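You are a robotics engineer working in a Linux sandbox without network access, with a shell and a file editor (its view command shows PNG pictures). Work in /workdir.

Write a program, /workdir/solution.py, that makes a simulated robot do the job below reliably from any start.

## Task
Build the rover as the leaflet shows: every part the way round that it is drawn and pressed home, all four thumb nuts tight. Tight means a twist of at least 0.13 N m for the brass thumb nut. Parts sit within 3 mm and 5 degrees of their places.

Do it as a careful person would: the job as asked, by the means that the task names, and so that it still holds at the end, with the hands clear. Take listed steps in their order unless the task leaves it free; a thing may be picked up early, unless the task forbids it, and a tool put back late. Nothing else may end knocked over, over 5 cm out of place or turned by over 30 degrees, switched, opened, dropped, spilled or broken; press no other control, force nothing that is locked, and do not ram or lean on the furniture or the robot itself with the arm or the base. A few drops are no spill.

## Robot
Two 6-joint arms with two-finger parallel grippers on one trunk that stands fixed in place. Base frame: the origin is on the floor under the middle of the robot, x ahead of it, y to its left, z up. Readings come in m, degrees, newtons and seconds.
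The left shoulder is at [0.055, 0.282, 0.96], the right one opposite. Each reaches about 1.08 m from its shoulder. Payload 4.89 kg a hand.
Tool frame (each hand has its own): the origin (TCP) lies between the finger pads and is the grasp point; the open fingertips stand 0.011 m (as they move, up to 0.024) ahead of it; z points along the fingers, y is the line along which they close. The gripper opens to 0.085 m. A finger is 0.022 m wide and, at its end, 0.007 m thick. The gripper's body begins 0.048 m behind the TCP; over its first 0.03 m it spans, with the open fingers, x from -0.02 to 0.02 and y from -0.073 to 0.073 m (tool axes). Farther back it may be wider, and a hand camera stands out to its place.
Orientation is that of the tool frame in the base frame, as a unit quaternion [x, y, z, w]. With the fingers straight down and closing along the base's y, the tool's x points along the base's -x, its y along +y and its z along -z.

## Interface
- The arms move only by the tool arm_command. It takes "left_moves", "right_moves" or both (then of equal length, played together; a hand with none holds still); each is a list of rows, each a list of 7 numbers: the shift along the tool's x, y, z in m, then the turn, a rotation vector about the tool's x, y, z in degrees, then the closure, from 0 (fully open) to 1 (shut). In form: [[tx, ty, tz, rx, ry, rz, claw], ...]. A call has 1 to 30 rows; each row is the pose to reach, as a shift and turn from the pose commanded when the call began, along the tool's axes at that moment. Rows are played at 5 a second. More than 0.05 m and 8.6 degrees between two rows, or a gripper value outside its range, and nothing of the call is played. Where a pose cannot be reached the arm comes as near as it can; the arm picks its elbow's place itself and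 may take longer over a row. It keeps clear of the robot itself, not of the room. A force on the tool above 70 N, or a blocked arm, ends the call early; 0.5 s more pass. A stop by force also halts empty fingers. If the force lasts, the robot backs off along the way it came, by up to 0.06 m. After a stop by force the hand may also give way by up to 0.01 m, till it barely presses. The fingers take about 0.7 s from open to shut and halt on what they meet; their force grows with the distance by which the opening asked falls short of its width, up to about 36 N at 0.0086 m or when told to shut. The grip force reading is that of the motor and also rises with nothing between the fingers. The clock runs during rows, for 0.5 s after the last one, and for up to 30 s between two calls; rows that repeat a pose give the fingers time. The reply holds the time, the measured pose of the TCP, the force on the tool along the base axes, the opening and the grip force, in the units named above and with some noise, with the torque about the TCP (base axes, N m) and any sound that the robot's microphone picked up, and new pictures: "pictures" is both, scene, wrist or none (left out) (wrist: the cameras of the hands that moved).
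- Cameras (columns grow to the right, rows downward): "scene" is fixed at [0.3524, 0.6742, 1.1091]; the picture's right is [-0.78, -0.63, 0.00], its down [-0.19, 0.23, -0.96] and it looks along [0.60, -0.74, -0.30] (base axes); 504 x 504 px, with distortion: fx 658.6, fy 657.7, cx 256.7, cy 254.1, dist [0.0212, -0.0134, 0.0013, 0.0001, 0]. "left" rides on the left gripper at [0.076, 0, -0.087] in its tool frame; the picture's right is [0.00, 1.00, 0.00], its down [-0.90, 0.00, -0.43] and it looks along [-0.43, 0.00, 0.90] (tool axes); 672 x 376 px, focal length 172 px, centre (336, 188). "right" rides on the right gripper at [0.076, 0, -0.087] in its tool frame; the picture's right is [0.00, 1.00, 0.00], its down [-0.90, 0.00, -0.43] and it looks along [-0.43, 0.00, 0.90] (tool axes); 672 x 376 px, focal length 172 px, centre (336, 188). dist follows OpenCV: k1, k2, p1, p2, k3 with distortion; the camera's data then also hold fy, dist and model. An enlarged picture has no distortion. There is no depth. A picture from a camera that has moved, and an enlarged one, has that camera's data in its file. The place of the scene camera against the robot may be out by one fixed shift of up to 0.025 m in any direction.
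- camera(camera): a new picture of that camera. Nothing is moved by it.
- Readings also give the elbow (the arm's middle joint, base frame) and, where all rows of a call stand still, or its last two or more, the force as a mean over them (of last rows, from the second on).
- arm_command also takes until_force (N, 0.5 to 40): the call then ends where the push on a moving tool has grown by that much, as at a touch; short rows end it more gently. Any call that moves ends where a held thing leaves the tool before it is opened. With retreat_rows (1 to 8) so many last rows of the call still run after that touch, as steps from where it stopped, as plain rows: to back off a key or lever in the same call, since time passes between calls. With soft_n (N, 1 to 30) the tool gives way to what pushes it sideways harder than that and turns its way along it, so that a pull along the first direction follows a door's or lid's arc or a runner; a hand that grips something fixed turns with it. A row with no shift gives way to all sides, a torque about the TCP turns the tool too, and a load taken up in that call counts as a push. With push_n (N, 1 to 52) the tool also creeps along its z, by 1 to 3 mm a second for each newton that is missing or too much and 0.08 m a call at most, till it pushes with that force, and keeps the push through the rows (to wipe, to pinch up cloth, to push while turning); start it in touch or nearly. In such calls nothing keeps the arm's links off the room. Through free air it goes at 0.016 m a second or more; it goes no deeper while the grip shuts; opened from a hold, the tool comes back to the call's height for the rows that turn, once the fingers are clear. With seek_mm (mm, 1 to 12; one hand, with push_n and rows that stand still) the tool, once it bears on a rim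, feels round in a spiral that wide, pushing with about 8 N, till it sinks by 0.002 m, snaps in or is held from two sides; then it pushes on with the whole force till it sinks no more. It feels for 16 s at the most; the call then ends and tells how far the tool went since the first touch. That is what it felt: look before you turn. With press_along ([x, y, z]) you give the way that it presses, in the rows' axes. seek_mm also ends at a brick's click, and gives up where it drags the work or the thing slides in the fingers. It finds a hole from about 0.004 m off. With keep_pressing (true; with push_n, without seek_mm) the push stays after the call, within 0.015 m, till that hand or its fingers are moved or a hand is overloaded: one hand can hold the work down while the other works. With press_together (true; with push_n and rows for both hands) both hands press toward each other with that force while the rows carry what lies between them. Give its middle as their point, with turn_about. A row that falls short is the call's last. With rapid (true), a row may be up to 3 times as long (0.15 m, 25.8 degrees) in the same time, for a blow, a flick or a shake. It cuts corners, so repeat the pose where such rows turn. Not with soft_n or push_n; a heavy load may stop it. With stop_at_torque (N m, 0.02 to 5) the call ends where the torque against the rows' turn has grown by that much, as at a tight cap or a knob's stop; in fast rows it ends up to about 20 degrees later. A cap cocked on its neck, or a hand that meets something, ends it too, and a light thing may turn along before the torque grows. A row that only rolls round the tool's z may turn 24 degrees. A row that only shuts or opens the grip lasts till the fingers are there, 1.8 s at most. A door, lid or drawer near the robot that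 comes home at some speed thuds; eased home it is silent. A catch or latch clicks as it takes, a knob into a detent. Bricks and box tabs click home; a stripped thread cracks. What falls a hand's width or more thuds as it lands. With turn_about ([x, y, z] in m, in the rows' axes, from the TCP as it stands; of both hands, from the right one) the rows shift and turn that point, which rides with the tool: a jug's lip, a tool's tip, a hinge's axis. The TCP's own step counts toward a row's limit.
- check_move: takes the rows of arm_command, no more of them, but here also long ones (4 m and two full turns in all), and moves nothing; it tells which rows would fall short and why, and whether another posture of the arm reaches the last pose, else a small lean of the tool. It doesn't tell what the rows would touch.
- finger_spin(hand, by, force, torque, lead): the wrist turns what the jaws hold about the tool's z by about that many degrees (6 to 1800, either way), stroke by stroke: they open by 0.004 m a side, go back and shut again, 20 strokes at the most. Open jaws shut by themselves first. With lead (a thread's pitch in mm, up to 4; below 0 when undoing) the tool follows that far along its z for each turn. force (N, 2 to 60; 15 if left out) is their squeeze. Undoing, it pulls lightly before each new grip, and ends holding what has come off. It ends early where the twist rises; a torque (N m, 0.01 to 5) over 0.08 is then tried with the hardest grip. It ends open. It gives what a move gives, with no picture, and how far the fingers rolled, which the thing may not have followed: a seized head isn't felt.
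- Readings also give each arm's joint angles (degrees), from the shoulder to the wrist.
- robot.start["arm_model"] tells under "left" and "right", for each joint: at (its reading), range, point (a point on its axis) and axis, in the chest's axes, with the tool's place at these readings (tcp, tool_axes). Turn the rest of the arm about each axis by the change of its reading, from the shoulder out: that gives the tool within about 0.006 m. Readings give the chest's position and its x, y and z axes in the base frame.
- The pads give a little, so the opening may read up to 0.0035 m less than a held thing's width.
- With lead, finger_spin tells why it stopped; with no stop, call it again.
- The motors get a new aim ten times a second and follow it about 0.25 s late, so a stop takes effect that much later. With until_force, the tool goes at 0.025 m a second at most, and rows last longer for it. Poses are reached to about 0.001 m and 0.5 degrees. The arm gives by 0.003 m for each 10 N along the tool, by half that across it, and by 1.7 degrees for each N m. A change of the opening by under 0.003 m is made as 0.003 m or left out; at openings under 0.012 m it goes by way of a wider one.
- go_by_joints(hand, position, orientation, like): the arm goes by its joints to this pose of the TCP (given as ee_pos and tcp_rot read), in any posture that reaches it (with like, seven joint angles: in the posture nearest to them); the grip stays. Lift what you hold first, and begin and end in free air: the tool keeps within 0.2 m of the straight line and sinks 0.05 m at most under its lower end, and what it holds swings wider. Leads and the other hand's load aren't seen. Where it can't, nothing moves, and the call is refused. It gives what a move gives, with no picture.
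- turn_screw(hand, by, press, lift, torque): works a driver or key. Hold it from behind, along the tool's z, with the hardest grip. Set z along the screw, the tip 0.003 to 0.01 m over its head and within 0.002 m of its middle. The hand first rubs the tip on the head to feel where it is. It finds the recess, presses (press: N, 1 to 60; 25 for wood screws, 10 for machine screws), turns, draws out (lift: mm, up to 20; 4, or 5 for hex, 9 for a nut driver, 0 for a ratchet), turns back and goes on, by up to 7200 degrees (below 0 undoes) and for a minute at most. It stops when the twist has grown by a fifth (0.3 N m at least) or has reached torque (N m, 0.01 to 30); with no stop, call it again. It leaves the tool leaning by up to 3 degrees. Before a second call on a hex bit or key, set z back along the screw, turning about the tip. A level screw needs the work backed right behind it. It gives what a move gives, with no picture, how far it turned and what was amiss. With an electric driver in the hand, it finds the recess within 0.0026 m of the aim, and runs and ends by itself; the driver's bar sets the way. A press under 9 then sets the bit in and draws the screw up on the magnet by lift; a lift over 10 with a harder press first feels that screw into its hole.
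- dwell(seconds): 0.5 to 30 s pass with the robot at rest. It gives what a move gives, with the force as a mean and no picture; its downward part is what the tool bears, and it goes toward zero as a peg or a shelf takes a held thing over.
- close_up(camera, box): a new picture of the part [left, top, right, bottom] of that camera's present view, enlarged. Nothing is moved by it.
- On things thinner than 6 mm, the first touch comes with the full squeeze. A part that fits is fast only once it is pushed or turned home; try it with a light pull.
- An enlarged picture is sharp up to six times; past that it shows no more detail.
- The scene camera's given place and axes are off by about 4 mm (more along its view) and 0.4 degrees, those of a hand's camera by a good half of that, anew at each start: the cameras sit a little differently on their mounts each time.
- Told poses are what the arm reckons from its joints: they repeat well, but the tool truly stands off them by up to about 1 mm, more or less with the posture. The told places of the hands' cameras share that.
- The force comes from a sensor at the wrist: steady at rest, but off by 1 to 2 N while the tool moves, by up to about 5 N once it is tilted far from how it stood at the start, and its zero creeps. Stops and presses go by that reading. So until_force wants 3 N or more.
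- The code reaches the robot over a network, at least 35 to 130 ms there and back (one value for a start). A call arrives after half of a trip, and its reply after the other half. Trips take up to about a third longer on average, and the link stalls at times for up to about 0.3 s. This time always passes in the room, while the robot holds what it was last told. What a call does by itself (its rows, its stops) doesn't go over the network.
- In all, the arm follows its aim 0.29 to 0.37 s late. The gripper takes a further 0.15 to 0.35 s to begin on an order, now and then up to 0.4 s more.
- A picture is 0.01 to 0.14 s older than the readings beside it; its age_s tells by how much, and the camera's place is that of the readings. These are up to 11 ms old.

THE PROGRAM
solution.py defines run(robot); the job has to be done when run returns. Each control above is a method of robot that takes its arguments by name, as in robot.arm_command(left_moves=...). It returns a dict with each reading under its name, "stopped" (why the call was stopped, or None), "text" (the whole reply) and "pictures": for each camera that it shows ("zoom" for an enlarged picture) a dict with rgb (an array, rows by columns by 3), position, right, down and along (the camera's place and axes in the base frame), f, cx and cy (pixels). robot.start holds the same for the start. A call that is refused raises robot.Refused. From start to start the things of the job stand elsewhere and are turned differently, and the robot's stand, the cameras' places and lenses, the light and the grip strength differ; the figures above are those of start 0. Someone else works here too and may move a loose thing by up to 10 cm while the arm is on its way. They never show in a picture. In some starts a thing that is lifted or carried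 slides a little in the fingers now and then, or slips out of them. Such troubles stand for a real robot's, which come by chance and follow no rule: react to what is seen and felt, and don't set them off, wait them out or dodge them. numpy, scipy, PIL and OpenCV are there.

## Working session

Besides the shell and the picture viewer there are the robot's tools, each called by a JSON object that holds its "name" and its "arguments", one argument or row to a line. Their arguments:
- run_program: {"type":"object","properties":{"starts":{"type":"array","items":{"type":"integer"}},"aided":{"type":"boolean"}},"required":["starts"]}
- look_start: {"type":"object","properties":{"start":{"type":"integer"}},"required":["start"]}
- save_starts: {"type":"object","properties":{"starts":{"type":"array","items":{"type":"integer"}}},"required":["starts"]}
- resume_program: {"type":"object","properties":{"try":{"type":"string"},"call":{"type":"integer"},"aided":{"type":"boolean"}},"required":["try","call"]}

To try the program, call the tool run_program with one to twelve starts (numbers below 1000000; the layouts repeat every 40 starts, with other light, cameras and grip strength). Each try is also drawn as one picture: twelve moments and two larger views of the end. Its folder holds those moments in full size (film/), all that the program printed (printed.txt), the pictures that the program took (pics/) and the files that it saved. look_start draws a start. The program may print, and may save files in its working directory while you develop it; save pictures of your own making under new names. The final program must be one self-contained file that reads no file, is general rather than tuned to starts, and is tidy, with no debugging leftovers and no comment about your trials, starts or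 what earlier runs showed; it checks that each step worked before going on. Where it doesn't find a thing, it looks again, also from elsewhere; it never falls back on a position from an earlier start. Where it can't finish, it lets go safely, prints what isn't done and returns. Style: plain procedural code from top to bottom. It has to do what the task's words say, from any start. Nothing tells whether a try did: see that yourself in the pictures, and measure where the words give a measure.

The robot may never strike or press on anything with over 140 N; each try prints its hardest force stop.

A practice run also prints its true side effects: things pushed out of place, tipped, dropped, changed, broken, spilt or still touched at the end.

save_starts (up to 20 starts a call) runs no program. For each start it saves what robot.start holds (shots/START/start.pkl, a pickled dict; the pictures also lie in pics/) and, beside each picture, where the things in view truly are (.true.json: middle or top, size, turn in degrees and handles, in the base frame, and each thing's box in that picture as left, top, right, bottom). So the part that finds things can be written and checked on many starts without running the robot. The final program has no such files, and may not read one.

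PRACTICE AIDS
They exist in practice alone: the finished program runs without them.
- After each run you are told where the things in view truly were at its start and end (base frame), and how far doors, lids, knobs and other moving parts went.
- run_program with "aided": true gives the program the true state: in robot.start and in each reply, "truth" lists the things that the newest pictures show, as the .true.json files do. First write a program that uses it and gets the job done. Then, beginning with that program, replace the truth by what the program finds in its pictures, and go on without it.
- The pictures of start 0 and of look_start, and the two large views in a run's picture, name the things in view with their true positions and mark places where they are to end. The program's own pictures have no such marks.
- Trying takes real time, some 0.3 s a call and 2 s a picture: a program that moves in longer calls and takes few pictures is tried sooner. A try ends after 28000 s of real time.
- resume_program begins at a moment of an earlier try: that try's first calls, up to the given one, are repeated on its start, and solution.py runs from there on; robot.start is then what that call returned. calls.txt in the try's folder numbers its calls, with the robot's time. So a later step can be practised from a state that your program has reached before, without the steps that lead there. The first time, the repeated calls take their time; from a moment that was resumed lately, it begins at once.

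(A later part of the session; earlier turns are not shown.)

```bash
cd /workdir; cat src/e_finding.py
```

```text
# ---------------------------------------------------------------- finding things

# What to look for: per kind its key colour, middle and radius (mm) of the patch of that colour, the axes that may point up.
LOOKS = {
    "tan tray": ("tan", (0, 0, 5), 110, [Z]),
    "white tray": ("white", (0, 0, 5), 110, [Z]),
    "chassis": ("black", (0, 0, 17), 60, [Z]),
    "deck": ("teal", (0, 0, 3), 55, [Z]),
    "wheel": ("black", (0, 0, 0), 16, [Y, -Z, unit([0, 0.6, 1])]),
    "red motor": ("yellow", (0, 12, 14), 12, [Z, X, -X, -Z]),
    "blue motor": ("yellow", (0, 12, 14), 12, [Z, X, -X, -Z]),
    "battery": ("orange", (0, 6, 10), 14, [Z, X, -X]),
    "board": ("red", (0, 0, 1), 22, [Z, -Z, unit([0.65, 0, 1]), unit([-0.65, 0, 1])]),
    "bumper": ("red", (0, 0, 5), 14, [Z, Y, -Z, unit([0, 1, 0.8])]),
    "sensor": ("blue", (0, -5, 14), 12, [-Y, unit([0, -1, -0.7]), unit([0, -1, 0.5]), Y, Z]),
    "lamp": ("amber", (0, 0, 12), 8, [Y, Z]),
    "nut": ("brass", (0, 0, 7), 9, [Z, -Z, unit([0, 0.55, 1])]),
    "spacer": ("white", (0, 0, 0), 8, [Y]),
}
ROUND = ("wheel", "spacer", "nut", "lamp")
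COUNT = {kind: {"wheel": 2, "spacer": 4, "nut": 4}.get(kind, 1) for kind in SHAPES}
LEVEL = ("tan tray", "white tray", "chassis", "leaflet")
SURE = {kind: 0.1 if kind in LEVEL else {"board": 0.18, "spacer": 0.3, "nut": 0.28}.get(kind, 0.25) for kind in SHAPES}
FREE, FLAT = (20, 20, 20, 30, 30, 30), (20, 20, 0.001, 0.001, 0.001, 30)


@functools.cache
def corners_of(kind):
    points = np.vstack([solid["corners"] for solid in SHAPES[kind]])
    return points[ConvexHull(points).vertices]


def middle_of(kind):
    return (corners_of(kind).min(0) + corners_of(kind).max(0)) / 2


def centre(thing):
    return apply(thing["pose"], middle_of(thing["kind"]))


def size_of(kind):
    return norm(corners_of(kind) - middle_of(kind)).max()


def foot(kind, pose):
    return apply(pose, corners_of(kind))[:, 2].min()


def floor_at(things, point):
    """The height of the table, or of the floor of the tray that lies at a point."""
    trays = [apply(inv(thing["pose"]), point) for thing in things if "tray" in thing["kind"]]
    return TABLE + 0.005 * any((abs(spot[:2]) < [0.11, 0.14]).all() for spot in trays)


def along_sight(picture, point, height):
    """The point at a height that the picture shows in the same place."""
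    eye = lens(picture)[:3, 3]
    return eye + (point - eye) * (height - eye[2]) / (point[2] - eye[2])


def level_grid(middle, half, cell):
    """Points of a level grid, indexed [x, y]."""
    counts = np.round(np.broadcast_to(half, 2) / cell)
    x, y = np.meshgrid(*(np.arange(-n, n + 1) * cell for n in counts), indexing="ij")
    return middle + np.stack([x, y, 0 * x], -1)


def tints_at(picture, points):
    """The picture's tints where it shows these points, and whether it does."""
    spots = pixels(picture, apply(inv(lens(picture)), points))
    return tint(sample(picture["rgb"], spots)), inside(picture, spots)


def balance(picture):
    """Log gains for red, green and blue that give the table top its own tint."""
    tints, shown = tints_at(picture, level_grid([0.8, 0, TABLE], (0.2, 0.6), 0.005))
    tints = tints[shown & (tints[..., 2] > 4.5)][:, :2]
    bluish = tints[:, 1] - tints[:, 0]
    usual = np.median(tints[bluish > np.median(bluish)], 0)
    for _ in range(5):
        usual = np.median(tints[norm(tints - usual) < 0.05], 0)
    return 1.1 * np.insert(TABLE_TINT - usual, 1, 0).astype(np.float32)


def balanced(rgb, gains):
    """The picture with the gains applied, but less so where it is nearly white."""
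    return rgb * np.exp(gains * np.clip((255 - rgb.mean(-1, keepdims=True)) / 50, 0, 1))


def patches(picture, colour, radius, area):
    """Points where the picture shows a patch of a colour of about that radius, within an area (middle, half size)."""
    cell = max(radius / 8, MM)
    grid = level_grid(area[0], area[1], cell)
    tints, shown = tints_at(picture, grid)
    like = (likeness(tints, colour) * shown).astype(np.float32)
    blur = [cv2.GaussianBlur(like, (0, 0), k * radius / cell) for k in (0.6, 1.8)]
    stands_out = blur[0] - blur[1]
    peak = (stands_out == ndimage.maximum_filter(stands_out, int(2 * radius / cell) + 1)) & (stands_out > 0.12)
    return grid[peak]


def rings(picture, area, known):
    """Poses of standing spacers, told by their tops: a bright ring round a dark hole."""
    grid = level_grid([*area[0][:2], TABLE + 0.0305], area[1], 0.7 * MM)
    tints, shown = tints_at(picture, grid)
    light = cv2.GaussianBlur(tints[..., 2], (0, 0), 1)
    around = [np.roll(light, (round(6.7 * np.cos(a)), round(6.7 * np.sin(a))), (0, 1)) for a in np.arange(12) * np.pi / 6]
    depth = (np.min(around, 0) - light) * shown * (np.min(around, 0) > 4.9)
    tops = grid[(depth == ndimage.maximum_filter(depth, 9)) & (depth > 0.3)]
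    return [shift(*along_sight(picture, top, floor_at(known, top) + 0.028) - 0.014 * Z) for top in tops]


def stereo(kind, picture, point, pictures):
    """The point on a picture's line of sight at which all pictures show a kind's colour best."""
    colour, _, radius, _ = LOOKS[kind]
    points = np.array([along_sight(picture, point, TABLE + height) for height in np.arange(0.005, 0.09, 0.002)])
    patch = level_grid(np.zeros(3), radius * MM, radius * MM / 3).reshape(-1, 3)
    return points[sum(likeness(tints_at(other, points[:, None] + patch)[0], colour).mean(1) for other in pictures).argmax()]


def all_ways_up(kind):
    heights, around = np.linspace(-1, 1, 50), 2.4 * np.arange(50)
    ups = np.stack([np.sqrt(1 - heights**2) * np.cos(around), np.sqrt(1 - heights**2) * np.sin(around), heights], 1)
    return [turn(X, tilt)[2, :3] for tilt in range(0, 181, 15)] if kind in ROUND else ups


def match(kind, picture, point, floor=None):
    """The poses near a point whose colours suit the picture best, each with its score; on a floor, or else any way up."""
    key, ups = LOOKS[kind][1], LOOKS[kind][3] if floor else all_ways_up(kind)
    solids = SHAPES[kind]
    eye, cell, slack = lens(picture)[:3, 3], max(size_of(kind) / 13, 0.9 * MM), 5
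    grid = level_grid(point, 17 * cell, cell)
    tints, shown = tints_at(picture, level_grid(point, (17 + slack) * cell, cell / 2))
    names = sorted({solid["colour"] for solid in solids} - {"", "steel"})
    like = np.stack([np.where(shown, likeness(tints, name), 0.3) for name in names], -1).astype(np.float32)
    like = np.atleast_3d(cv2.GaussianBlur(like, (3, 3), 1))[::2, ::2]
    labels = np.array([solid["colour"] for solid in solids] + ["-"])
    found = []
    for up in ups:
        rest = swing(up, Z)
        height = point[2] - apply(rest, key)[2] * MM
        if floor:
            height = TABLE if kind in LEVEL else floor + 0.01 * (kind == "deck") - foot(kind, rest)
        scored = []
        yaws = range(-120, -50, 10) if "tray" in kind else range(0, 360, 10)
        for yaw in [0] if kind in ROUND and abs(up[2]) == 1 else yaws:
            pose = turn(Z, yaw) @ rest
            lever = apply(pose, np.array(key) * MM)
            pose = placed(pose, along_sight(picture, point, height + lever[2]) - lever)
            rays = unit(grid - eye).reshape(-1, 3) @ pose[:3, :3]
            seen = labels[cast(solids, apply(inv(pose), eye), rays)[1]].reshape(grid.shape[:2])
            masks = np.stack([seen == name for name in names], -1)
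            areas = masks.sum((0, 1))
            rim = np.atleast_3d(cv2.dilate(masks.astype(np.uint8), np.ones((5, 5)))) * ~masks
            weights = (masks / (areas + 1e-9) - 0.7 * rim / (rim.sum((0, 1)) + 1e-9)) * np.sqrt(areas) / np.sqrt(areas).sum()
            scores = cv2.matchTemplate(like, weights.astype(np.float32), cv2.TM_CCORR)
            offset = (np.array(np.unravel_index(scores.argmax(), scores.shape)) - slack) * cell
            scored.append((scores.max(), shift(*offset) @ pose))
        found.append(max(scored, key=lambda entry: entry[0]))
    return found


def agreement(solids, pose, pictures):
    """How well the pictures bear out solids at a pose: the share of their outline with a fitting edge and colours."""
    total, count, seen = 0.0, 8.0, {}
    for picture in pictures:
        edges = edges_in(picture, solids, pose, 4)
        if len(edges["spots"]) < 5:
            continue
        slack = max(1.0, 0.5 * MM * picture["f"] / np.median(edges["points"][:, 2]))
        offsets, worth = profiles(picture, edges, int(2 * slack))
        good = (worth * np.exp(-0.5 * (offsets / slack) ** 2)).max(1)
        sides = tint(sample(picture["rgb"], edges["spots"][:, None] + (slack + 2) * edges["normals"][:, None] * [[-1], [1]]))
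        for index in set(edges["colour"].ravel()) - {NOTHING, COLOURS.index("steel")}:
            here = edges["colour"] == index
            like = np.sqrt(likeness(sides, COLOURS[index]))
            good *= np.where(here, 0.4 + 0.6 * like, 1).prod(1)
            if here.sum() > 8 and (index != BLACK or len(solids) < 5):
                seen[index] = max(seen.get(index, 0), like[here].mean())
        weight = np.where(edges["colour"][:, 0] == edges["colour"][:, 1], 0.3, 1.0)
        total, count = total + good @ weight, count + weight.sum()
    return total / count * min(1.0, 0.4 + 1.5 * min(seen.values(), default=1))


def showing(pictures, point):
    """The pictures that show a point, of the one hand that sees it best."""
    shown = [p for p in pictures if inside(p, pixels(p, apply(inv(lens(p)), point)), 10)]
    views = [[p for p in shown if p["hand"] == hand] for hand in HANDS]
    return max(views, key=lambda some: sum(norm(lens(p)[:3, 3] - point) ** -3 for p in some))


def settle_on(kind, pose, pictures, known=()):
    """A thing, fitted to the pictures from a guessed pose, with a score for how well they bear it out."""
    pictures = showing(pictures, pose[:3, 3])
    wide = min(size_of(kind) / MM / 7, 12)
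    pose = fit(SHAPES[kind], pose, pictures, (wide + 0.5,), FLAT)
    pose = fit(SHAPES[kind], pose, pictures, (wide + 0.5, wide / 2 + 1, 1.5, 1), FLAT if kind in LEVEL else FREE)
    sunk = max(0.0, floor_at(known, pose[:3, 3]) - 2 * MM - foot(kind, pose)) * (kind not in LEVEL + ("deck",))
    return {"kind": kind, "pose": pose, "score": agreement(SHAPES[kind], pose, pictures) - 20 * sunk}


def relief(nut, pictures):
    """How uneven the upper face of a nut looks at least: it is plain but for the collar."""
    radii, around = np.linspace(4, 8.3, 16), np.radians(np.arange(0, 360, 12))[:, None]
    face = np.stack(np.broadcast_arrays(radii * np.cos(around), radii * np.sin(around), 11 if nut[2, 2] > 0 else 3), -1)
    light = np.array([tints_at(picture, apply(nut, face * MM))[0][..., 2] for picture in pictures])
    return np.percentile(np.ptp(light - ndimage.gaussian_filter1d(light, 3, mode="nearest"), axis=2), 80, axis=1).min()


def right_way_round(thing, pictures, known):
    """The thing, or the same turned end for end if the pictures bear that out better."""
    kind, pose = thing["kind"], thing["pose"]
    reverse = shift(0, 0, 14 * MM) @ turn(X, 180) if kind == "nut" else shift(*2 * middle_of(kind)[:2]) @ turn(Z, 180)
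    other = settle_on(kind, pose @ reverse, pictures, known)
    if kind == "nut" and abs(pose[2, 2]) > 0.7:
        note("relief %.2f" % relief(pose, pictures))  #D
        return thing if (relief(pose, pictures) > 0.1) == (pose[2, 2] < 0) else other
    return max(thing, other, key=lambda one: one["score"])


def explained(things, picture, point, colour):
    """Whether a known thing accounts for a patch of colour at a point."""
    eye = lens(picture)[:3, 3]
    for thing in things:
        solids, back = SHAPES[thing["kind"]], inv(thing["pose"])
        which = cast(solids, apply(back, eye), unit(point - eye)[None] @ back[:3, :3].T)[1][0]
        if which >= 0 and "tray" not in thing["kind"] and (thing["kind"] == "leaflet" or solids[which]["colour"] == colour):
            return True
    return False


def overlap(a, b):
    """Whether the middle of one of two things lies within the box of the other, or right over that of its like."""
    for one, other in ((a, b), (b, a)):
        point, box = apply(inv(other["pose"]) @ one["pose"], middle_of(one["kind"])), corners_of(other["kind"])
        if not {a["kind"], b["kind"]} & {"deck", *LEVEL} and (point > box.min(0)).all() and (point < box.max(0)).all():
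            return True
    return a["kind"] == b["kind"] and norm((centre(a) - centre(b))[:2]) < 6 * MM


def guesses_for(kind, pictures, area, known, tumbled):
    """Rough poses for a kind of thing, the most promising first."""
    colour, _, radius, _ = LOOKS[kind]
    guesses = []
    for picture in pictures:
        for point in patches(picture, colour, radius * MM, area):
            if explained(known, picture, point, colour):
                continue
            place = (stereo(kind, picture, point, pictures), None) if tumbled else (point, floor_at(known, point))
            guesses += [guess for guess in match(kind, picture, *place) if guess[0] > 0.2]
        if kind == "spacer":
            guesses += [(1, pose) for pose in rings(picture, area, known)]
    if COUNT[kind] > 1 or tumbled:
        reach, spread = ((5, 3), FREE) if tumbled else ((2,), FLAT)
        guesses = sorted(guesses, key=lambda guess: -guess[0])[: 60 if tumbled else None]
        guesses = [(0, fit(SHAPES[kind], pose, showing(pictures, pose[:3, 3]), reach, spread)) for _, pose in guesses]
        guesses = [(agreement(SHAPES[kind], pose, showing(pictures, pose[:3, 3])), pose) for _, pose in guesses]
    return [pose for _, pose in sorted(guesses, key=lambda guess: -guess[0])]


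def candidates(kind, pictures, area, known, wanted, tumbled=False):
    """What may be things of a kind within an area, apart from the known things; the best borne out come first."""
    tried = []
    for pose in guesses_for(kind, pictures, area, known, tumbled):
        alike = (norm((pose - old)[:3, 3]) < 0.3 * size_of(kind) and angle(pose[2, :3], old[2, :3]) < 10 for old in tried)
        if len(tried) < 6 + 5 * wanted and not any(alike):
            tried.append(pose)
    found = []
    for thing in sorted((settle_on(kind, pose, pictures, known) for pose in tried), key=lambda thing: -thing["score"]):
        if not any(overlap(thing, other) for other in known + found):
            found.append(thing)
    return found


def discover(kind, pictures, area, known, tumbled=False):
    """A list with the one thing of a kind that the pictures show best, or an empty one."""
    return [thing for thing in candidates(kind, pictures, area, known, 1, tumbled)[:1] if thing["score"] > SURE[kind]]


def find_leaflet(tray, pictures):
    """The leaflet stands behind the tan tray and to its left."""
    guesses = [shift(*tray[:3, 3]) @ shift(x, y) @ turn(Z, yaw) for x in (0.18, 0.21) for y in (0.22, 0.26, 0.3) for yaw in (-5, 5)]
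    return max((settle_on("leaflet", pose, pictures) for pose in guesses), key=lambda thing: thing["score"])


def calibrate(hand, thing, pictures):
    """Fits a level thing and the place of a hand's camera on its mount together."""
    spread = np.r_[FLAT, [2] * 3, [0.25] * 3] * np.tile(np.repeat([MM, np.radians(1)], 3), 2)
    for reach in (8, 6, 4, 3, 2, 1.5, 1):
        axes = shift(*thing["pose"][:3, 3])
        terms = []
        for picture in pictures:
            term = edge_term(picture, SHAPES[thing["kind"]], thing["pose"], reach * MM)
            if term:
                terms.append({**term, "slopes": np.hstack([term["slopes"] @ carried(inv(lens(picture)) @ axes), -term["slopes"]])})
        off = np.r_[np.zeros(6), CORRECTION[hand][:3, 3], np.radians(rotvec(CORRECTION[hand]))]
        step = best_step(terms, np.diag(1 / spread**2), -off)
        thing["pose"] = axes @ nudge(step[:6]) @ inv(axes) @ thing["pose"]
        CORRECTION[hand] = CORRECTION[hand] @ nudge(step[6:])
```

```bash
cd /workdir; cat src/h_survey.py
```

```text
# ---------------------------------------------------------------- keeping track of the things

BUILT = []  # kind and seat of each part that is in the rover


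def of_kind(kind):
    return [thing for thing in THINGS if thing["kind"] == kind]


def rover():
    return of_kind("chassis")[0]


def besides(thing):
    return [other for other in THINGS if other is not thing]


def built_in():
    return [{"kind": kind, "pose": rover()["pose"] @ seat} for kind, seat in BUILT]


def still_loose(kind):
    return COUNT[kind] - [built for built, _ in BUILT].count(kind)


def behind(pictures, things):
    """The pictures, with these things counted among what may hide others."""
    return [{**picture, "blockers": picture["blockers"] + [(SHAPES[t["kind"]], t["pose"]) for t in things]} for picture in pictures]


def neighbours(thing):
    """The things near enough to hide some of a thing."""
    near = [t for t in besides(thing) if norm(centre(t) - centre(thing)) < size_of(t["kind"]) + size_of(thing["kind"]) + 0.02]
    return [t for t in near if t["kind"] != "leaflet"]


def find_fixtures():
    """Finds the trays, the leaflet and the chassis from high up."""
    area = np.array([0.78, 0, 0.75]), np.array([0.3, 0.5])
    for x, y in ((0.7, 0.2), (0.62, 0.16), (0.74, 0.25)):
        travel(**{hand: placed(tool_down(0, 15), [x, y * SIDE[hand], 1.12]) for hand in HANDS})
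        pictures = [picture_of(hand, [112, 0, 560, 251]) for hand in HANDS]
        for hand, picture in zip(HANDS, pictures):
            gains = balance(picture)
            GAINS[hand] += gains
            picture["rgb"] = balanced(picture["rgb"], gains)
        found = discover("tan tray", pictures, area, [])
        if found:
            found.append(find_leaflet(found[0]["pose"], pictures))
            NOW["leaflet"] = ground_of(found[1:])
            for kind in ("white tray", "chassis"):
                found += discover(kind, pictures, area, found)
        if len(found) == 4:
            THINGS[:] = found
            BENCH.update({"middle": (found[0]["pose"] + found[2]["pose"])[:3, 3] / 2, "half width": 0.6})
            return
    raise Trouble("the trays and the chassis were not found")


def calibrate_camera(hand):
    """Finds how a camera sits on its mount, from views of the chassis all round."""
    pictures = views_of(hand, centre(rover()), 0.1, 3, 0.22)
    rover()["pose"] = settle_on("chassis", rover()["pose"], pictures[:1])["pose"]
    calibrate(hand, rover(), pictures)
    scores = [agreement(SHAPES["chassis"], rover()["pose"], [picture]) for picture in pictures]
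    note("calibrated", hand, ps(CORRECTION[hand]), ps(rover()["pose"]), np.round(scores, 2))  #D
    if min(scores) < max(SURE["chassis"], 0.5 * max(scores)):
        CORRECTION[hand] = np.eye(4)
        raise Trouble("the chassis was not where it had been")


def station(hand, point, yaw):
    """A pose that has the camera as near over a point as the arm can."""
    for back in np.arange(0, 0.3, 0.005):
        pose = tool_down(yaw, min(12, 240 * back))
        pose = placed(pose, point - back * X - apply(pose, MOUNT[:3, 3]))
        if aloft(hand, [pose])[0] and posture(hand, pose)["stretch"] < 0.8:
            break
    return pose


def missing(kind):
    return still_loose(kind) - len(of_kind(kind))


def is_new(thing):
    return missing(thing["kind"]) > 0 and not any(overlap(thing, other) for other in THINGS + built_in())


def admit(things):
    """Counts in the things that are well borne out; returns those that are worth a closer look."""
    for thing in things:
        if thing["score"] > 1.15 * SURE[thing["kind"]] and is_new(thing):
            THINGS.append(thing)
    return [thing for thing in things if thing["score"] > 0.65 * SURE[thing["kind"]] and is_new(thing)]


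def take_stock(offset=0.0):
    """Looks over the whole bench; keeps the things that are still in their places and finds the others anew."""
    CLAW.update(left=0.0, right=0.0)
    middle, pictures = BENCH["middle"], []
    for y in (-0.15, 0, 0.15):
        spots = {hand: np.array([middle[0] + offset, middle[1] + y + SIDE[hand] * (0.25 + abs(offset) / 2), 1.07]) for hand in HANDS}
        travel(**{hand: station(hand, spots[hand], -90 * SIDE[hand]) for hand in HANDS})
        pictures += [panorama(hand) for hand in HANDS]
    area = middle + 0.015 * Z, np.array([0.22, 0.48]) + abs(offset)
    earlier = [thing for thing in THINGS if thing["kind"] not in LEVEL]
    THINGS[:] = [thing for thing in THINGS if thing["kind"] in LEVEL]
    for thing in THINGS:
        if "tray" in thing["kind"]:
            thing["pose"] = fit(SHAPES[thing["kind"]], thing["pose"], showing(pictures, centre(thing)), (8, 5, 3, 1.5), FLAT)
    found = [settle_on("chassis", rover()["pose"], pictures), *discover("chassis", pictures, area, [])]
    rover()["pose"] = max(found, key=lambda thing: thing["score"])["pose"]
    keep("stock", "chassis", pictures, rover()["pose"], earlier=earlier)  #D
    note("rover in stock", ps(rover()["pose"]), np.round([thing["score"] for thing in found], 2))  #D
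    doubtful = admit([settle_on(thing["kind"], thing["pose"], pictures, THINGS) for thing in earlier])
    for kind in LOOKS:
        if missing(kind):
            doubtful += admit(candidates(kind, pictures, area, THINGS + built_in(), missing(kind) + 1))[:4]
    note("stock", *["%s %.0f" % (t["kind"][:3], 100 * t["score"]) for t in THINGS], "| doubtful", *["%s %.0f" % (t["kind"][:3], 100 * t["score"]) for t in doubtful if is_new(t)])  #D
    for thing in doubtful:
        if is_new(thing):
            THINGS.append(thing)
            try:
                examine(thing)
            except Trouble:
                THINGS[:] = besides(thing)


def search(kind):
    """Looks closely for a part that may lie any way up: where it left the fingers, and on the rover."""
    for point in (NOW.get("lost at", BENCH["middle"]), centre(rover())):
        if not of_kind(kind):
            pictures = behind(views_of(nearer_hand(point), point, 0.11, 3, 0.24), [rover()])
            THINGS.extend(discover(kind, pictures, (point, 0.12), THINGS + built_in(), tumbled=True))
            keep("search", kind, pictures, THINGS[-1]["pose"])  #D
    if not of_kind(kind):
        raise Trouble(f"the {kind} was not found")


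def nearer_hand(point):
    return "left" if point[1] > 0 else "right"


def levelled(thing, pictures):
    """The thing, set exactly level if it is nearly so and the pictures allow it."""
    solids, pose = SHAPES[thing["kind"]], thing["pose"]
    up = max((sign * axis for axis in pose[:3, :3].T for sign in (-1, 1)), key=lambda axis: axis[2])
    level = fit(solids, placed(swing(up, Z) @ pose, pose[:3, 3]), pictures, (1.5, 1), (5, 5, 5, 0.001, 0.001, 5))
    suits = angle(up, Z) < 9 and agreement(solids, level, pictures) > 0.96 * thing["score"]
    return level if suits else pose


def examine(thing):
    """Looks at a thing from two sides and puts its pose right."""
    kind, point, known = thing["kind"], centre(thing), besides(thing) + built_in()
    views = views_of(nearer_hand(point), point, size_of(kind) + 0.025, 2, max(0.2, 2.2 * size_of(kind)))
    pictures = behind(views, neighbours(thing))
    found = [settle_on(kind, thing["pose"], pictures, known)]
    if kind in ("nut", "bumper") or found[0]["score"] < 2 * SURE[kind]:
        found += discover(kind, pictures, (point, 0.03), known)
    if kind not in LEVEL and max(candidate["score"] for candidate in found) < 1.7 * SURE[kind]:
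        found += discover(kind, pictures, (point, 0.04), known, tumbled=True)
    best = max(found, key=lambda candidate: candidate["score"])
    if kind in ("nut", "deck", "board", "battery"):
        best = right_way_round(best, pictures, known)
    note("examine", kind, ps(thing["pose"]), "->", ps(levelled(best, pictures)), np.round([f["score"] for f in found], 2))  #D
    keep("examine", kind, pictures, best["pose"])  #D
    if best["score"] < SURE[kind]:
        THINGS[:] = THINGS if kind in LEVEL else besides(thing)
        raise Trouble(f"the {kind} is not where it was")
    thing.update(pose=levelled(best, pictures), score=best["score"])
    for other in neighbours(thing):
        if other is not rover():
            spread = (2, 2, 0.001, 0.001, 0.001, 0.5) if other["kind"] in LEVEL else (1.5, 1.5, 1.5, 1, 1, 1)
            other["pose"] = fit(SHAPES[other["kind"]], other["pose"], behind(views, [thing]), (3, 2, 1), spread)
```

```bash
cd /workdir; cat src/d_vision.py; cat src/g_motion.py
```

```text
# ---------------------------------------------------------------- fitting shapes to pictures

MOUNT = np.array([[0, -0.9024, -0.4308, 0.076], [1, 0, 0, 0], [0, -0.4308, 0.9024, -0.087], [0, 0, 0, 1.0]])
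CORRECTION = {hand: np.eye(4) for hand in HANDS}

# Per colour: log red/green, log blue/green, log lightness, and how much that lightness varies.
PALETTE = {
    "red": (0.8, 0.0, 4.7, 9),
    "orange": (0.47, -0.55, 4.9, 9),
    "amber": (0.42, -0.9, 4.9, 9),
    "yellow": (0.16, -0.92, 5.0, 9),
    "brass": (0.14, -0.66, 5.0, 9),
    "blue": (-0.35, 0.55, 4.6, 9),
    "teal": (-0.62, 0.07, 5.0, 9),
    "tan": (0.15, -0.16, 5.1, 0.6),
    "white": (0.0, -0.01, 5.35, 0.45),
    "steel": (0.02, -0.03, 4.9, 9),
    "black": (-0.02, 0.04, 4.0, 0.5),
    "": (0.0, 0.0, 4.9, 9),
}
COLOURS = list(PALETTE)
TINTS = np.array(list(PALETTE.values()))[:, :3]
BLACK, NOTHING = COLOURS.index("black"), COLOURS.index("")
TABLE_TINT = np.array([-0.13, 0.11])
GLARE = 5.42


def lens(picture):
    """The camera's pose for a picture."""
    return picture["camera"] @ CORRECTION[picture["hand"]]


def pixels(picture, points):
    """Where points, given in the camera's frame, fall in the picture."""
    return points[..., :2] / np.maximum(points[..., 2:], 0.005) * picture["f"] + picture["centre"]


def inside(picture, spots, border=3):
    return ((spots > border) & (spots < np.array(picture["rgb"].shape[1::-1]) - border)).all(-1)


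def sample(image, spots):
    spots = (spots - 0.5).astype(np.float32)
    return cv2.remap(image, spots[..., 0], spots[..., 1], cv2.INTER_LINEAR, borderMode=cv2.BORDER_REPLICATE)


def tint(rgb):
    logs = np.log(rgb + np.float32(12))
    return np.stack([logs[..., 0] - logs[..., 1], logs[..., 2] - logs[..., 1], np.log(rgb.mean(-1) + np.float32(12))], -1)


def likeness(tints, colour):
    """How well tints suit a colour, from 0 to 1."""
    red, blue, light, spread = PALETTE[colour]
    strength = np.hypot(red, blue)
    off = (tints[..., :2] - [red, blue]) @ turn(Z, heading([red, blue]))[:2, :2]
    if strength > 0.4:
        off[..., 1] *= strength / np.maximum(strength + off[..., 0], strength)
        off[..., 0] = np.minimum(off[..., 0], 0)
    darker = tints[..., 2] - light
    darker = np.maximum(darker, 0) if colour == "black" else np.minimum(darker, 0)
    widths = 0.06 + strength * np.array([0.25, 0.07])
    like = np.exp(-0.5 * (((off / widths) ** 2).sum(-1) + (darker / spread) ** 2))
    return np.maximum(like, 0.8 * (tints[..., 2] > GLARE)) if colour == "brass" else like


def outline(solids, eye, step):
    """Points on the edges that show from the eye: place, direction, and colour and facing on either side."""
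    ends = np.vstack([solid["corners"][solid["edges"]] for solid in solids])
    sides = np.vstack([solid["sides"] for solid in solids])
    front = np.einsum("eij,ej->ei", sides, eye - ends[:, 0]) > 0
    ends = ends[(front[:, 0] != front[:, 1]) | (front[:, 0] & np.concatenate([solid["crisp"] for solid in solids]))]
    along = ends[:, 1] - ends[:, 0]
    total = np.concatenate([[0], np.cumsum(norm(np.cross(along, unit(ends[:, 0] - eye))))])
    place = np.interp(np.arange(step / 2, total[-1], step), total, np.arange(len(total)))
    edge = np.minimum(place.astype(int), len(ends) - 1)
    points, along = ends[edge, 0] + along[edge] * (place - edge)[:, None], unit(along[edge])
    across = unit(np.cross(points - eye, along))
    rays = unit(points - eye + across * np.array([-0.12, 0, 0.12])[:, None, None] * MM)
    depth, which, facing = (v.reshape(3, len(points), -1) for v in cast(solids, eye, rays.reshape(-1, 3)))
    depth = np.minimum(depth[..., 0], 9.0)
    colour = np.array([COLOURS.index(solid["colour"]) for solid in solids] + [NOTHING])[which[::2, :, 0]]
    flush = (colour[0] == colour[1]) & ((facing[0] * facing[2]).sum(1) > 0.6) & (abs(depth[0] - depth[2]) < MM)
    shows = (depth[1] > norm(points - eye) - 0.2 * MM) & ~flush
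    return points[shows], across[shows], colour.T[shows], facing[::2].swapaxes(0, 1)[shows]


def edges_in(picture, solids, pose, spacing):
    """The unhidden outline of solids at a pose, in the camera's frame, with the step in tint expected across it."""
    camera = lens(picture)
    to_camera = inv(camera) @ pose
    distance = np.median([norm(apply(to_camera, solid["middle"])) for solid in solids])
    points, across, colour, facing = outline(solids, inv(to_camera)[:3, 3], spacing * distance / picture["f"])
    points, across = apply(to_camera, points), across @ to_camera[:3, :3].T
    spots = pixels(picture, points)
    keep = inside(picture, spots) & (points[:, 2] > 0.02)
    for blocker, where in picture["blockers"]:
        seen_from = inv(where) @ camera
        for aside in (-0.7 * MM, 0.7 * MM):
            rays = unit(points[keep] + aside * across[keep]) @ seen_from[:3, :3].T
            keep[keep] = cast(blocker, seen_from[:3, 3], rays)[0] > norm(points[keep]) + 0.3 * MM
    points, across, spots, colour, upward = points[keep], across[keep], spots[keep], colour[keep], facing[keep] @ pose[2, :3]
    step = TINTS[colour[:, 1]] - TINTS[colour[:, 0]]
    dark = colour == BLACK
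    step[:, 2] = np.where(dark[:, 0] != dark[:, 1], 1.0 * dark[:, 0] - dark[:, 1], 0)
    alike = colour[:, 0] == colour[:, 1]
    step[alike, 2] = 0.7 * np.diff(np.maximum(upward[alike], 0))[:, 0]
    along = np.cross(across, points)
    tangent = unit(pixels(picture, points + 1e-3 * along) - spots)
    return {"points": points, "spots": spots, "normals": tangent[:, ::-1] * [-1, 1], "colour": colour, "step": step}


def profiles(picture, edges, reach):
    """Across each edge point: offsets in pixels, and how well a real edge there suits the expected one."""
    offsets = np.arange(-reach - 2, reach + 2.1, 0.5)
    spots = edges["spots"][:, None] + edges["normals"][:, None] * offsets[:, None]
    along = edges["normals"][:, None, ::-1] * [1, -1]
    rgb = sum(sample(picture["rgb"], spots + k * along) for k in (-1.5, 0, 1.5)) / 3
    slope = norm(rgb[:, 6:-2] - rgb[:, 2:-6]) / 2
    tints = tint(rgb)
    step = tints[:, 8:] - tints[:, :-8]
    sure = np.clip(norm(edges["step"]) / 0.35, 0, 1)[:, None]
    step[..., 2] *= np.where(abs(edges["step"][:, 2:]) > 0.1, 1, 0.4)
    suits = np.clip(0.25 + 1.5 * (unit(step) * unit(edges["step"])[:, None]).sum(-1), 0.05, 1)
    suits = np.maximum(suits, 0.7 * (np.maximum(tints[:, 8:, 2], tints[:, :-8, 2]) > GLARE))
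    peak = np.zeros(slope.shape)
    peak[:, 1:-1] = (slope[:, 1:-1] >= slope[:, :-2]) & (slope[:, 1:-1] > slope[:, 2:])
    bend = np.minimum(np.roll(slope, 1, 1) - 2 * slope + np.roll(slope, -1, 1), -1e-6)
    exact = offsets[4:-4] + 0.25 * np.clip((np.roll(slope, 1, 1) - np.roll(slope, -1, 1)) / bend, -1, 1)
    faint = np.maximum(slope - 0.8, 0)
    return exact, peak * faint / (faint + 3) * (sure * suits + (1 - sure) * 0.6)


def nudge(twist):
    """The pose for a small shift (m) and turn (radians)."""
    return shift(*twist[:3]) @ turn(twist[3:], np.degrees(1))


def carried(pose):
    """The matrix that carries a small shift and turn from a pose's own axes into those it is given in."""
    spin = pose[:3, :3]
    return np.block([[spin, np.cross(pose[:3, 3], spin.T).T], [np.zeros((3, 3)), spin]])


def edge_term(picture, solids, pose, reach, spacing=5):
    """Edge candidates for a picture, and how each point's offset changes as the solids move before the camera."""
    edges = edges_in(picture, solids, pose, spacing)
    points, normals = edges["points"], edges["normals"]
    if len(points) < 5:
        return None
    depth = points[:, 2:]
    pull = np.hstack([normals, -(normals * points[:, :2]).sum(1, keepdims=True) / depth]) * picture["f"] / depth
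    scale = max(1.0, reach * picture["f"] / np.median(depth))
    offsets, worth = profiles(picture, edges, int(min(max(scale, 3), 40)))
    return {"slopes": np.hstack([pull, np.cross(points, pull)]), "offsets": offsets, "worth": worth, "scale": scale}


def best_step(terms, stiffness, rest):
    """Robust least squares: the unknowns that bring the edge points onto edges, held toward rest by stiffness."""
    step = np.zeros(len(rest))
    for narrow in (0.7, 0.5, 0.35, 0.25, 0.2):
        weights, pulls = stiffness.copy(), stiffness @ (rest - step)
        for term in terms:
            width = max(term["scale"] * narrow, 0.9)
            gaps = term["offsets"] - (term["slopes"] @ step)[:, None]
            worth = term["worth"] * np.exp(-0.5 * (gaps / width) ** 2)
            best = np.arange(len(gaps)), worth.argmax(1)
            weighed = term["slopes"].T * worth[best] / width**2 * 0.3
            weights += weighed @ term["slopes"]
            pulls += weighed @ gaps[best]
        step += np.linalg.solve(weights, pulls)
    return step


def fit(solids, pose, pictures, reaches=(4, 2, 1), spread=(20, 20, 20, 30, 30, 30), axes=None):
    """The pose, near the given one, at which the solids suit the pictures; spread (mm, degrees) is along axes."""
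    axes = placed(np.eye(4) if axes is None else axes, pose[:3, 3])
    stiffness = np.diag(1 / (np.array(spread) * np.repeat([MM, np.radians(1)], 3)) ** 2)
    gone = np.zeros(6)
    for reach in reaches:
        terms = []
        for picture in pictures:
            term = edge_term(picture, solids, pose, reach * MM)
            if term:
                terms.append({**term, "slopes": term["slopes"] @ carried(inv(lens(picture)) @ axes)})
        step = best_step(terms, stiffness, -gone)
        pose, gone = axes @ nudge(step) @ inv(axes) @ pose, gone + step
        axes = placed(axes, pose[:3, 3])
    return pose


# ---------------------------------------------------------------- moving the arms

NOW = {}  # the robot and its latest readings
CLAW = {hand: 0.0 for hand in HANDS}
HELD = {hand: None for hand in HANDS}  # the part in each hand, with its pose in the tool's frame
WHITE = {hand: 195.0 for hand in HANDS}  # the brightest that each camera has shown
GAINS = {hand: np.zeros(3, np.float32) for hand in HANDS}
THINGS = []  # all that is known to be on the table; the chassis stands for the rover as far as it is built
SOUNDS = []  # the snaps and pops of the catches, in the order heard
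STILL = np.eye(4)


class Trouble(Exception):
    """An attempt that went wrong."""


def ask(control, **arguments):
    """Calls one of the robot's controls, keeps the readings and sees that no part has got away."""
    try:
        NOW.update(getattr(NOW["robot"], control)(**arguments))
    except NOW["robot"].Refused as refusal:
        raise Trouble(f"the robot refused: {refusal}") from None
    SOUNDS.extend(re.findall("snap|pop", " ".join(re.findall("heard:.*", NOW["text"]))))
    for hand, load in HELD.items():
        if load and opening(hand) < load["width"] - 4:
            NOW.update(NOW["robot"].dwell(seconds=1))
            load["width"] = opening(hand)
            HELD[hand] = load if opening(hand) > 2 else None
            NOW["lost at"] = placed(tool(hand), [*tool(hand)[:2, 3], TABLE + 0.02])[:3, 3]
            raise Trouble(f"the {load['kind']} slipped in the fingers")
    return NOW["stopped"]


def tool(hand):
    pose = shift(*NOW[hand + "_ee_pos"])
    pose[:3, :3] = Rotation.from_quat(NOW[hand + "_tcp_rot"]).as_matrix()
    return pose


def opening(hand):
    return NOW[hand + "_opening"] / MM


def force_on(hand):
    return np.array(NOW[hand + "_wrist_force"])


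def roll(hand):
    return float(posture(hand, tool(hand))["roll"])


def rows(hand, steps):
    return {hand + "_moves": [[*step[:3, 3].tolist(), *rotvec(step).tolist(), CLAW[hand]] for step in steps]}


def act(hand, steps, **options):
    """Plays steps that are given in the tool's frame; returns why they were stopped, if they were."""
    return ask("arm_command", pictures="none", **rows(hand, steps), **options)


def play(paths, **options):
    """Moves hands together through their lists of poses; returns why they were stopped, if they were."""
    count = max(len(path) for path in paths.values())
    paths = {hand: [tool(hand), *path, *path[-1:] * (count - len(path))] for hand, path in paths.items()}
    for first in range(0, count, 30):
        moves = {}
        for hand, path in paths.items():
            moves.update(rows(hand, inv(path[first]) @ np.array(path[first + 1 : first + 31])))
        if ask("arm_command", pictures="none", **moves, **options):
            break
    return NOW["stopped"]


def grip(hand, width):
    """Sets the fingers to a width in mm; zero shuts them with full force."""
    CLAW[hand] = closure(width)
    act(hand, [STILL])


def sweep(hand, start, end, step, degrees=8.0, eased=False):
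    """Poses on the straight way to the end, with the wrist rolling the way round that it can."""
    change = inv(start) @ end
    tip = swing(Z, change[:3, 2])
    twist = heading((inv(tip) @ change)[:3, 0])
    twist += 360 * round((posture(hand, end)["roll"] - posture(hand, start)["roll"] - twist) / 360)
    length = max(norm(change[:3, 3]) / step, np.hypot(norm(rotvec(tip)), twist) / degrees)
    shares = np.linspace(0, 1, int(np.ceil(length * (1.5 if eased else 1) + 0.01)) + 1)[1:]
    shares = shares**2 * (3 - 2 * shares) if eased else shares
    return [placed(start @ turn(rotvec(tip), s) @ turn(Z, twist * s), apply(start, s * change[:3, 3])) for s in shares]


def outer_points(hand):
    """Points that bound the gripper and what it holds."""
    points = [solid["corners"] for solid in gripper_shape(85) + gripper_shape(0)[:2]]
    if HELD[hand]:
        points.append(apply(HELD[hand]["pose"], corners_of(HELD[hand]["kind"])))
    return np.vstack(points)


def airspace():
    """Height maps of what the arms must pass over on their way: the leaflet, and all else up to the tallest thing."""
    tops = [apply(thing["pose"], corners_of(thing["kind"]))[:, 2].max() for thing in THINGS if thing["kind"] != "leaflet"]
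    return NOW["leaflet"], max([TABLE + 0.06, *tops]) + 0.015


def aloft(hand, tools):
    """Whether the arm can take each of these poses, well clear of all things."""
    ground, roof = airspace()
    spots = apply(np.array(tools), outer_points(hand))
    clear = (spots[..., 2] > np.maximum(ground[(*cells(spots), -1)] - 0.04, roof)).all(1)
    return clear & (strain(ground, hand, np.array(tools), 1.0) < np.inf)


def route(hand, goal):
    """Rapid rows to a pose: up, across at a safe height and down."""
    start = tool(hand)
    shoulder = np.array([0.06, 0.42 * SIDE[hand], 0])
    for rise, reach in sorted(itertools.product(np.arange(0.8, 1.15, 0.01), np.arange(1.1, 0.6, -0.03)), key=lambda p: p[0] - p[1]):
        ends = []
        for pose in (start, goal):
            out = (pose[:3, 3] - shoulder) * [1, 1, 0]
            ends.append(placed(pose, shoulder + unit(out) * min(norm(out), reach) + Z * max(pose[2, 3], rise)))
        if aloft(hand, ends).all() and aloft(hand, sweep(hand, *ends, 0.04, 15)).all():
            break
    else:
        raise Trouble("no clear way for the arm")
    path = []
    for a, b, step in ((start, ends[0], 0.04), (*ends, 0.06 if HELD[hand] else 0.12), (ends[1], goal, 0.04)):
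        if abs(a - b).max() > 1e-4:
            path += sweep(hand, a, b, step, 24, eased=True)
    return path + [goal]


def travel(**goals):
    """Takes hands to poses through free air; a hand that isn't named gets out of the way, one given None stays."""
    for hand in HANDS:
        if hand not in goals and norm((tool(hand) - PARKING[hand])[:3, 3]) > 0.03:
            goals[hand] = PARKING[hand]
            if goals.get(OTHER[hand]) is not None and norm((tool(hand) - goals[OTHER[hand]])[:2, 3]) < 0.3:
                play({hand: route(hand, goals.pop(hand))}, rapid=True)
    goals = {hand: goal for hand, goal in goals.items() if goal is not None}
    stopped = play({hand: route(hand, goal) for hand, goal in goals.items()}, rapid=True)
    if stopped or any(norm((tool(hand) - goal)[:3, 3]) > 0.012 for hand, goal in goals.items()):
        raise Trouble("the arm did not get there")


def glide(hand, goal, step=0.02, **options):
    """A short, straight move."""
    return play({hand: sweep(hand, tool(hand), goal, step)}, **options)


def feel_along(hand, poses, force):
    """Goes slowly through poses, till the tool touches something with a force."""
    starts = [tool(hand), *poses]
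    return play({hand: [pose for a, b in zip(starts, poses) for pose in sweep(hand, a, b, 0.005, 3)]}, until_force=force)


# ---------------------------------------------------------------- looking


def picture_of(hand, box):
    """An enlarged picture of a part of a hand camera's view."""
    shot = NOW["robot"].close_up(camera=hand, box=[float(side) for side in box])["pictures"]["zoom"]
    rgb = cv2.GaussianBlur(shot["rgb"].astype(np.float32), (0, 0), 0.7)
    WHITE[hand] = max(WHITE[hand], float(cv2.blur(rgb.mean(-1), (5, 5)).max()))
    return {
        "hand": hand,
        "camera": tool(hand) @ MOUNT,
        "f": shot["f"],
        "centre": np.array([shot["cx"], shot["cy"]]),
        "rgb": balanced(rgb * max(1.0, 250 / WHITE[hand]), GAINS[hand]),
        "blockers": [(gripper_shape(round(opening(hand))), tool(hand))],
    }


def snap(hand, point, radius):
    """An enlarged picture of what lies within a radius of a point."""
    seen = apply(inv(tool(hand) @ MOUNT), point)
    whole = np.array([336, 188])
    half = whole * np.clip(172 * radius / seen[2] / 188, 1 / 6, 1)
    middle = np.clip(whole + 172 * seen[:2] / seen[2], half, 2 * whole - half)
    return picture_of(hand, [*middle - half, *middle + half])


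def panorama(hand):
    """Four enlarged pictures of the view above the fingers, joined into one."""
    def joined(a, b, axis):
        gain = np.sqrt(np.median((a.take(-1, axis) + 1) / (b.take(0, axis) + 1)))
        return np.concatenate([a / gain, b * gain], axis)

    tiles = [picture_of(hand, [u, v, u + 192, v + 107]) for v in (0, 107) for u in (144, 336)]
    a, b, c, d = (tile["rgb"] for tile in tiles)
    return {**tiles[0], "rgb": joined(joined(a, b, 1), joined(c, d, 1), 0)}


def views_of(hand, point, radius, count, distance=0.2):
    """Pictures of a place from several sides."""
    toward = heading(point - [0.06, 0.42 * SIDE[hand], 0])
    tools = np.array([tool_down(yaw, lean, toward) for lean in (0, 12, 24, 36) for yaw in range(0, 360, 15)])
    tools = np.array([placed(pose, point - apply(pose @ MOUNT, far * Z)) for far in (distance, distance + 0.05) for pose in tools])
    sights, rolls = (tools @ MOUNT)[:, :3, 2], posture(hand, tools)["roll"]
    costs = np.where(aloft(hand, tools), strain(NOW["leaflet"], hand, tools), np.inf) + angle(tools[:, :3, 2], -Z) / 30
    costs += np.maximum(angle(sights, -Z) - 35, 0) / 10 + (norm(tools[:, :3, 3] - point) - distance) / 0.03
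    if costs.min() == np.inf:
        raise Trouble("the place is out of reach")
    CLAW[hand] = CLAW[hand] if HELD[hand] else 0.0
    pictures = []
    for _ in range(count):
        best = np.argmin(costs + abs(rolls - roll(hand)) / 200)
        costs += np.maximum(44 - angle(sights, sights[best]), 0) / 6
        travel(**{hand: tools[best]})
        pictures.append(snap(hand, point, radius))
    return pictures
```

```bash
cd /workdir; cat src/j_job.py
```

```text
# ---------------------------------------------------------------- the job

TRIES = 10


def add_to_rover(kind, seat):
    BUILT.append((kind, seat))
    SHAPES["chassis"] = chassis_shape() + [solid for kind, seat in BUILT for solid in moved(SHAPES[kind], seat)]
    corners_of.cache_clear()
    SOUNDS.clear()
    if kind == "deck":
        LOOKS["chassis"] = ("teal", (0, -8, 48), 55, [Z])


def get_bearings(failures):
    THINGS.clear()
    find_fixtures()
    for hand in HANDS:
        calibrate_camera(hand)
    take_stock()


def clear_away(thing, variety):
    """Takes a part off the building site."""
    examine(thing)
    places = resting_places(thing["kind"], besides(thing), ground_of(besides(thing)))
    move = next_move(thing, places, THINGS, variety=variety) if places else None
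    if not move:
        raise Trouble(f"the {thing['kind']} cannot be moved out of the way")
    note("clear away", thing["kind"], ps(move["to"]))  #D
    pick(thing, move)
    put_down(move["hand"], move["to"])


def place_chassis(failures):
    """Makes room to build and sets the chassis there."""
    chassis = rover()
    examine(chassis)
    sites, costs = building_sites(chassis, THINGS, 1.2 + failures**2)
    move = next_move(chassis, sites, THINGS, costs, failures)
    if not move:
        raise Trouble("there is no room to build")
    note("site", costs[:3], ps(move["to"]), move["cost"], move["width"])  #D
    BENCH["site"] = move["to"]
    for thing in [thing for thing in THINGS if in_the_way(thing, move["to"])]:
        clear_away(thing, failures)
    if abs(move["to"] - chassis["pose"]).max() > 1e-6:
        pick(chassis, move)
        put_down(move["hand"], move["to"])


def lies_in(thing, seat, depth):
    """Whether a part is in a seat already, if not yet home."""
    offs = [inv(rover()["pose"] @ seat) @ twin for twin in twins(thing["kind"], thing["pose"])]
    return any(norm(off[:2, 3]) < 3 * MM and abs(off[2, 3]) < min(depth + 1, 7) * MM and norm(rotvec(off)) < 12 for off in offs)


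def taken_seat(kind, seats, depth):
    """The seat, if any, in which an attempt has left a part."""
    point = centre(rover())
    pictures = views_of(nearer_hand(point), point, 0.1, 2, 0.24)
    rover()["pose"] = settle_on("chassis", rover()["pose"], pictures)["pose"]
    for seat in seats:
        guesses = [rover()["pose"] @ seat @ shift(0, 0, out * MM) for out in (0, 4)]
        best = max((settle_on(kind, guess, behind(pictures, [rover()])) for guess in guesses), key=lambda thing: thing["score"])
        note("in seat?", kind, ps(inv(guesses[0]) @ best["pose"]), "%.2f" % best["score"])  #D
        keep("seat", kind, pictures, best["pose"])  #D
        if best["score"] > 1.2 * SURE[kind] and lies_in(best, seat, depth):
            THINGS[:] = [thing for thing in THINGS if thing["kind"] != kind or norm(centre(thing) - centre(best)) > 0.01]
            return seat
    return None


def add_part(failures, kind, seats, depth):
    """Builds one more part of a kind into the rover, putting it down to take it anew where that is needed."""
    seats = [seat for seat in seats if not any(np.array_equal(seat, taken) for _, taken in BUILT)]
    seat = taken_seat(kind, seats, depth) if failures else None
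    if seat is not None:
        secure(nearer_hand(centre(rover())), kind, seat)
        return add_to_rover(kind, seat)
    search(kind)
    thing = of_kind(kind)[failures % len(of_kind(kind))]
    for _ in range(6):
        examine(thing)
        goals = [(seat, twin) for seat in seats[-2:] for twin in twins(kind, rover()["pose"] @ seat)]
        move = next_move(thing, [goal for _, goal in goals], THINGS, variety=failures)
        if not move:
            move = rough_move(thing, THINGS, failures)
            if move:
                note("rough", move["hand"], move["width"], move["cost"], ps(move["grasp"]))  #D
                pick(thing, move)
            break
        note("plan", move["hand"], "%.1f" % move["cost"], move["goal"], "tilts", [round(angle((move[k] @ move["grasp"])[:3, 2], -Z)) for k in ("from", "to")], ps(move["grasp"]))  #D
        pick(thing, move)
        if move["goal"] is not None:
            seat = goals[move["goal"]][0]
            mark("held", hand=move["hand"], goal=inv(rover()["pose"]) @ move["to"], seat=seat, depth=depth)  #D
            fit_part(move["hand"], inv(rover()["pose"]) @ move["to"], seat, depth)
            return add_to_rover(kind, seat)
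        put_down(move["hand"], move["to"])
        thing = THINGS[-1]
    raise Trouble(f"the {kind} cannot be brought to its seat from where it lay")


def empty_hands():
    for hand in HANDS:
        if HELD[hand]:
            set_aside(hand)


def persist(step, *arguments):
    """Does a step; after a mishap, lays down what is held, looks over the bench and does the step again."""
    for failures in range(TRIES):
        try:
            empty_hands()
            if failures and step is not get_bearings:
                take_stock((0, 0, 0, 0.08, -0.08)[failures % 5])
            return step(failures, *arguments)
        except Trouble as trouble:
            print("Mishap:", trouble)
            note("TROUBLE", trouble)  #D
            mark("trouble")  #D
    raise Trouble(f"it went wrong {TRIES} times")


def run(robot):
    NOW.update(robot.start, robot=robot, leaflet=ground_of([]))
    NOW["leaflet"] = ground_of(of_kind("leaflet"))  #D
    try:
        persist(get_bearings)
        persist(place_chassis)
        for kind, seats, depth in STEPS:
            while still_loose(kind):
                persist(add_part, kind, seats, depth)
        print("The rover is built.")
    except Trouble as trouble:
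        print(f"Stopped, as {trouble}. Not built in:", ", ".join(kind for kind, _, _ in STEPS if still_loose(kind)))
    try:
        empty_hands()
        travel()
    except Trouble as trouble:
        print("The hands are not clear:", trouble)
```

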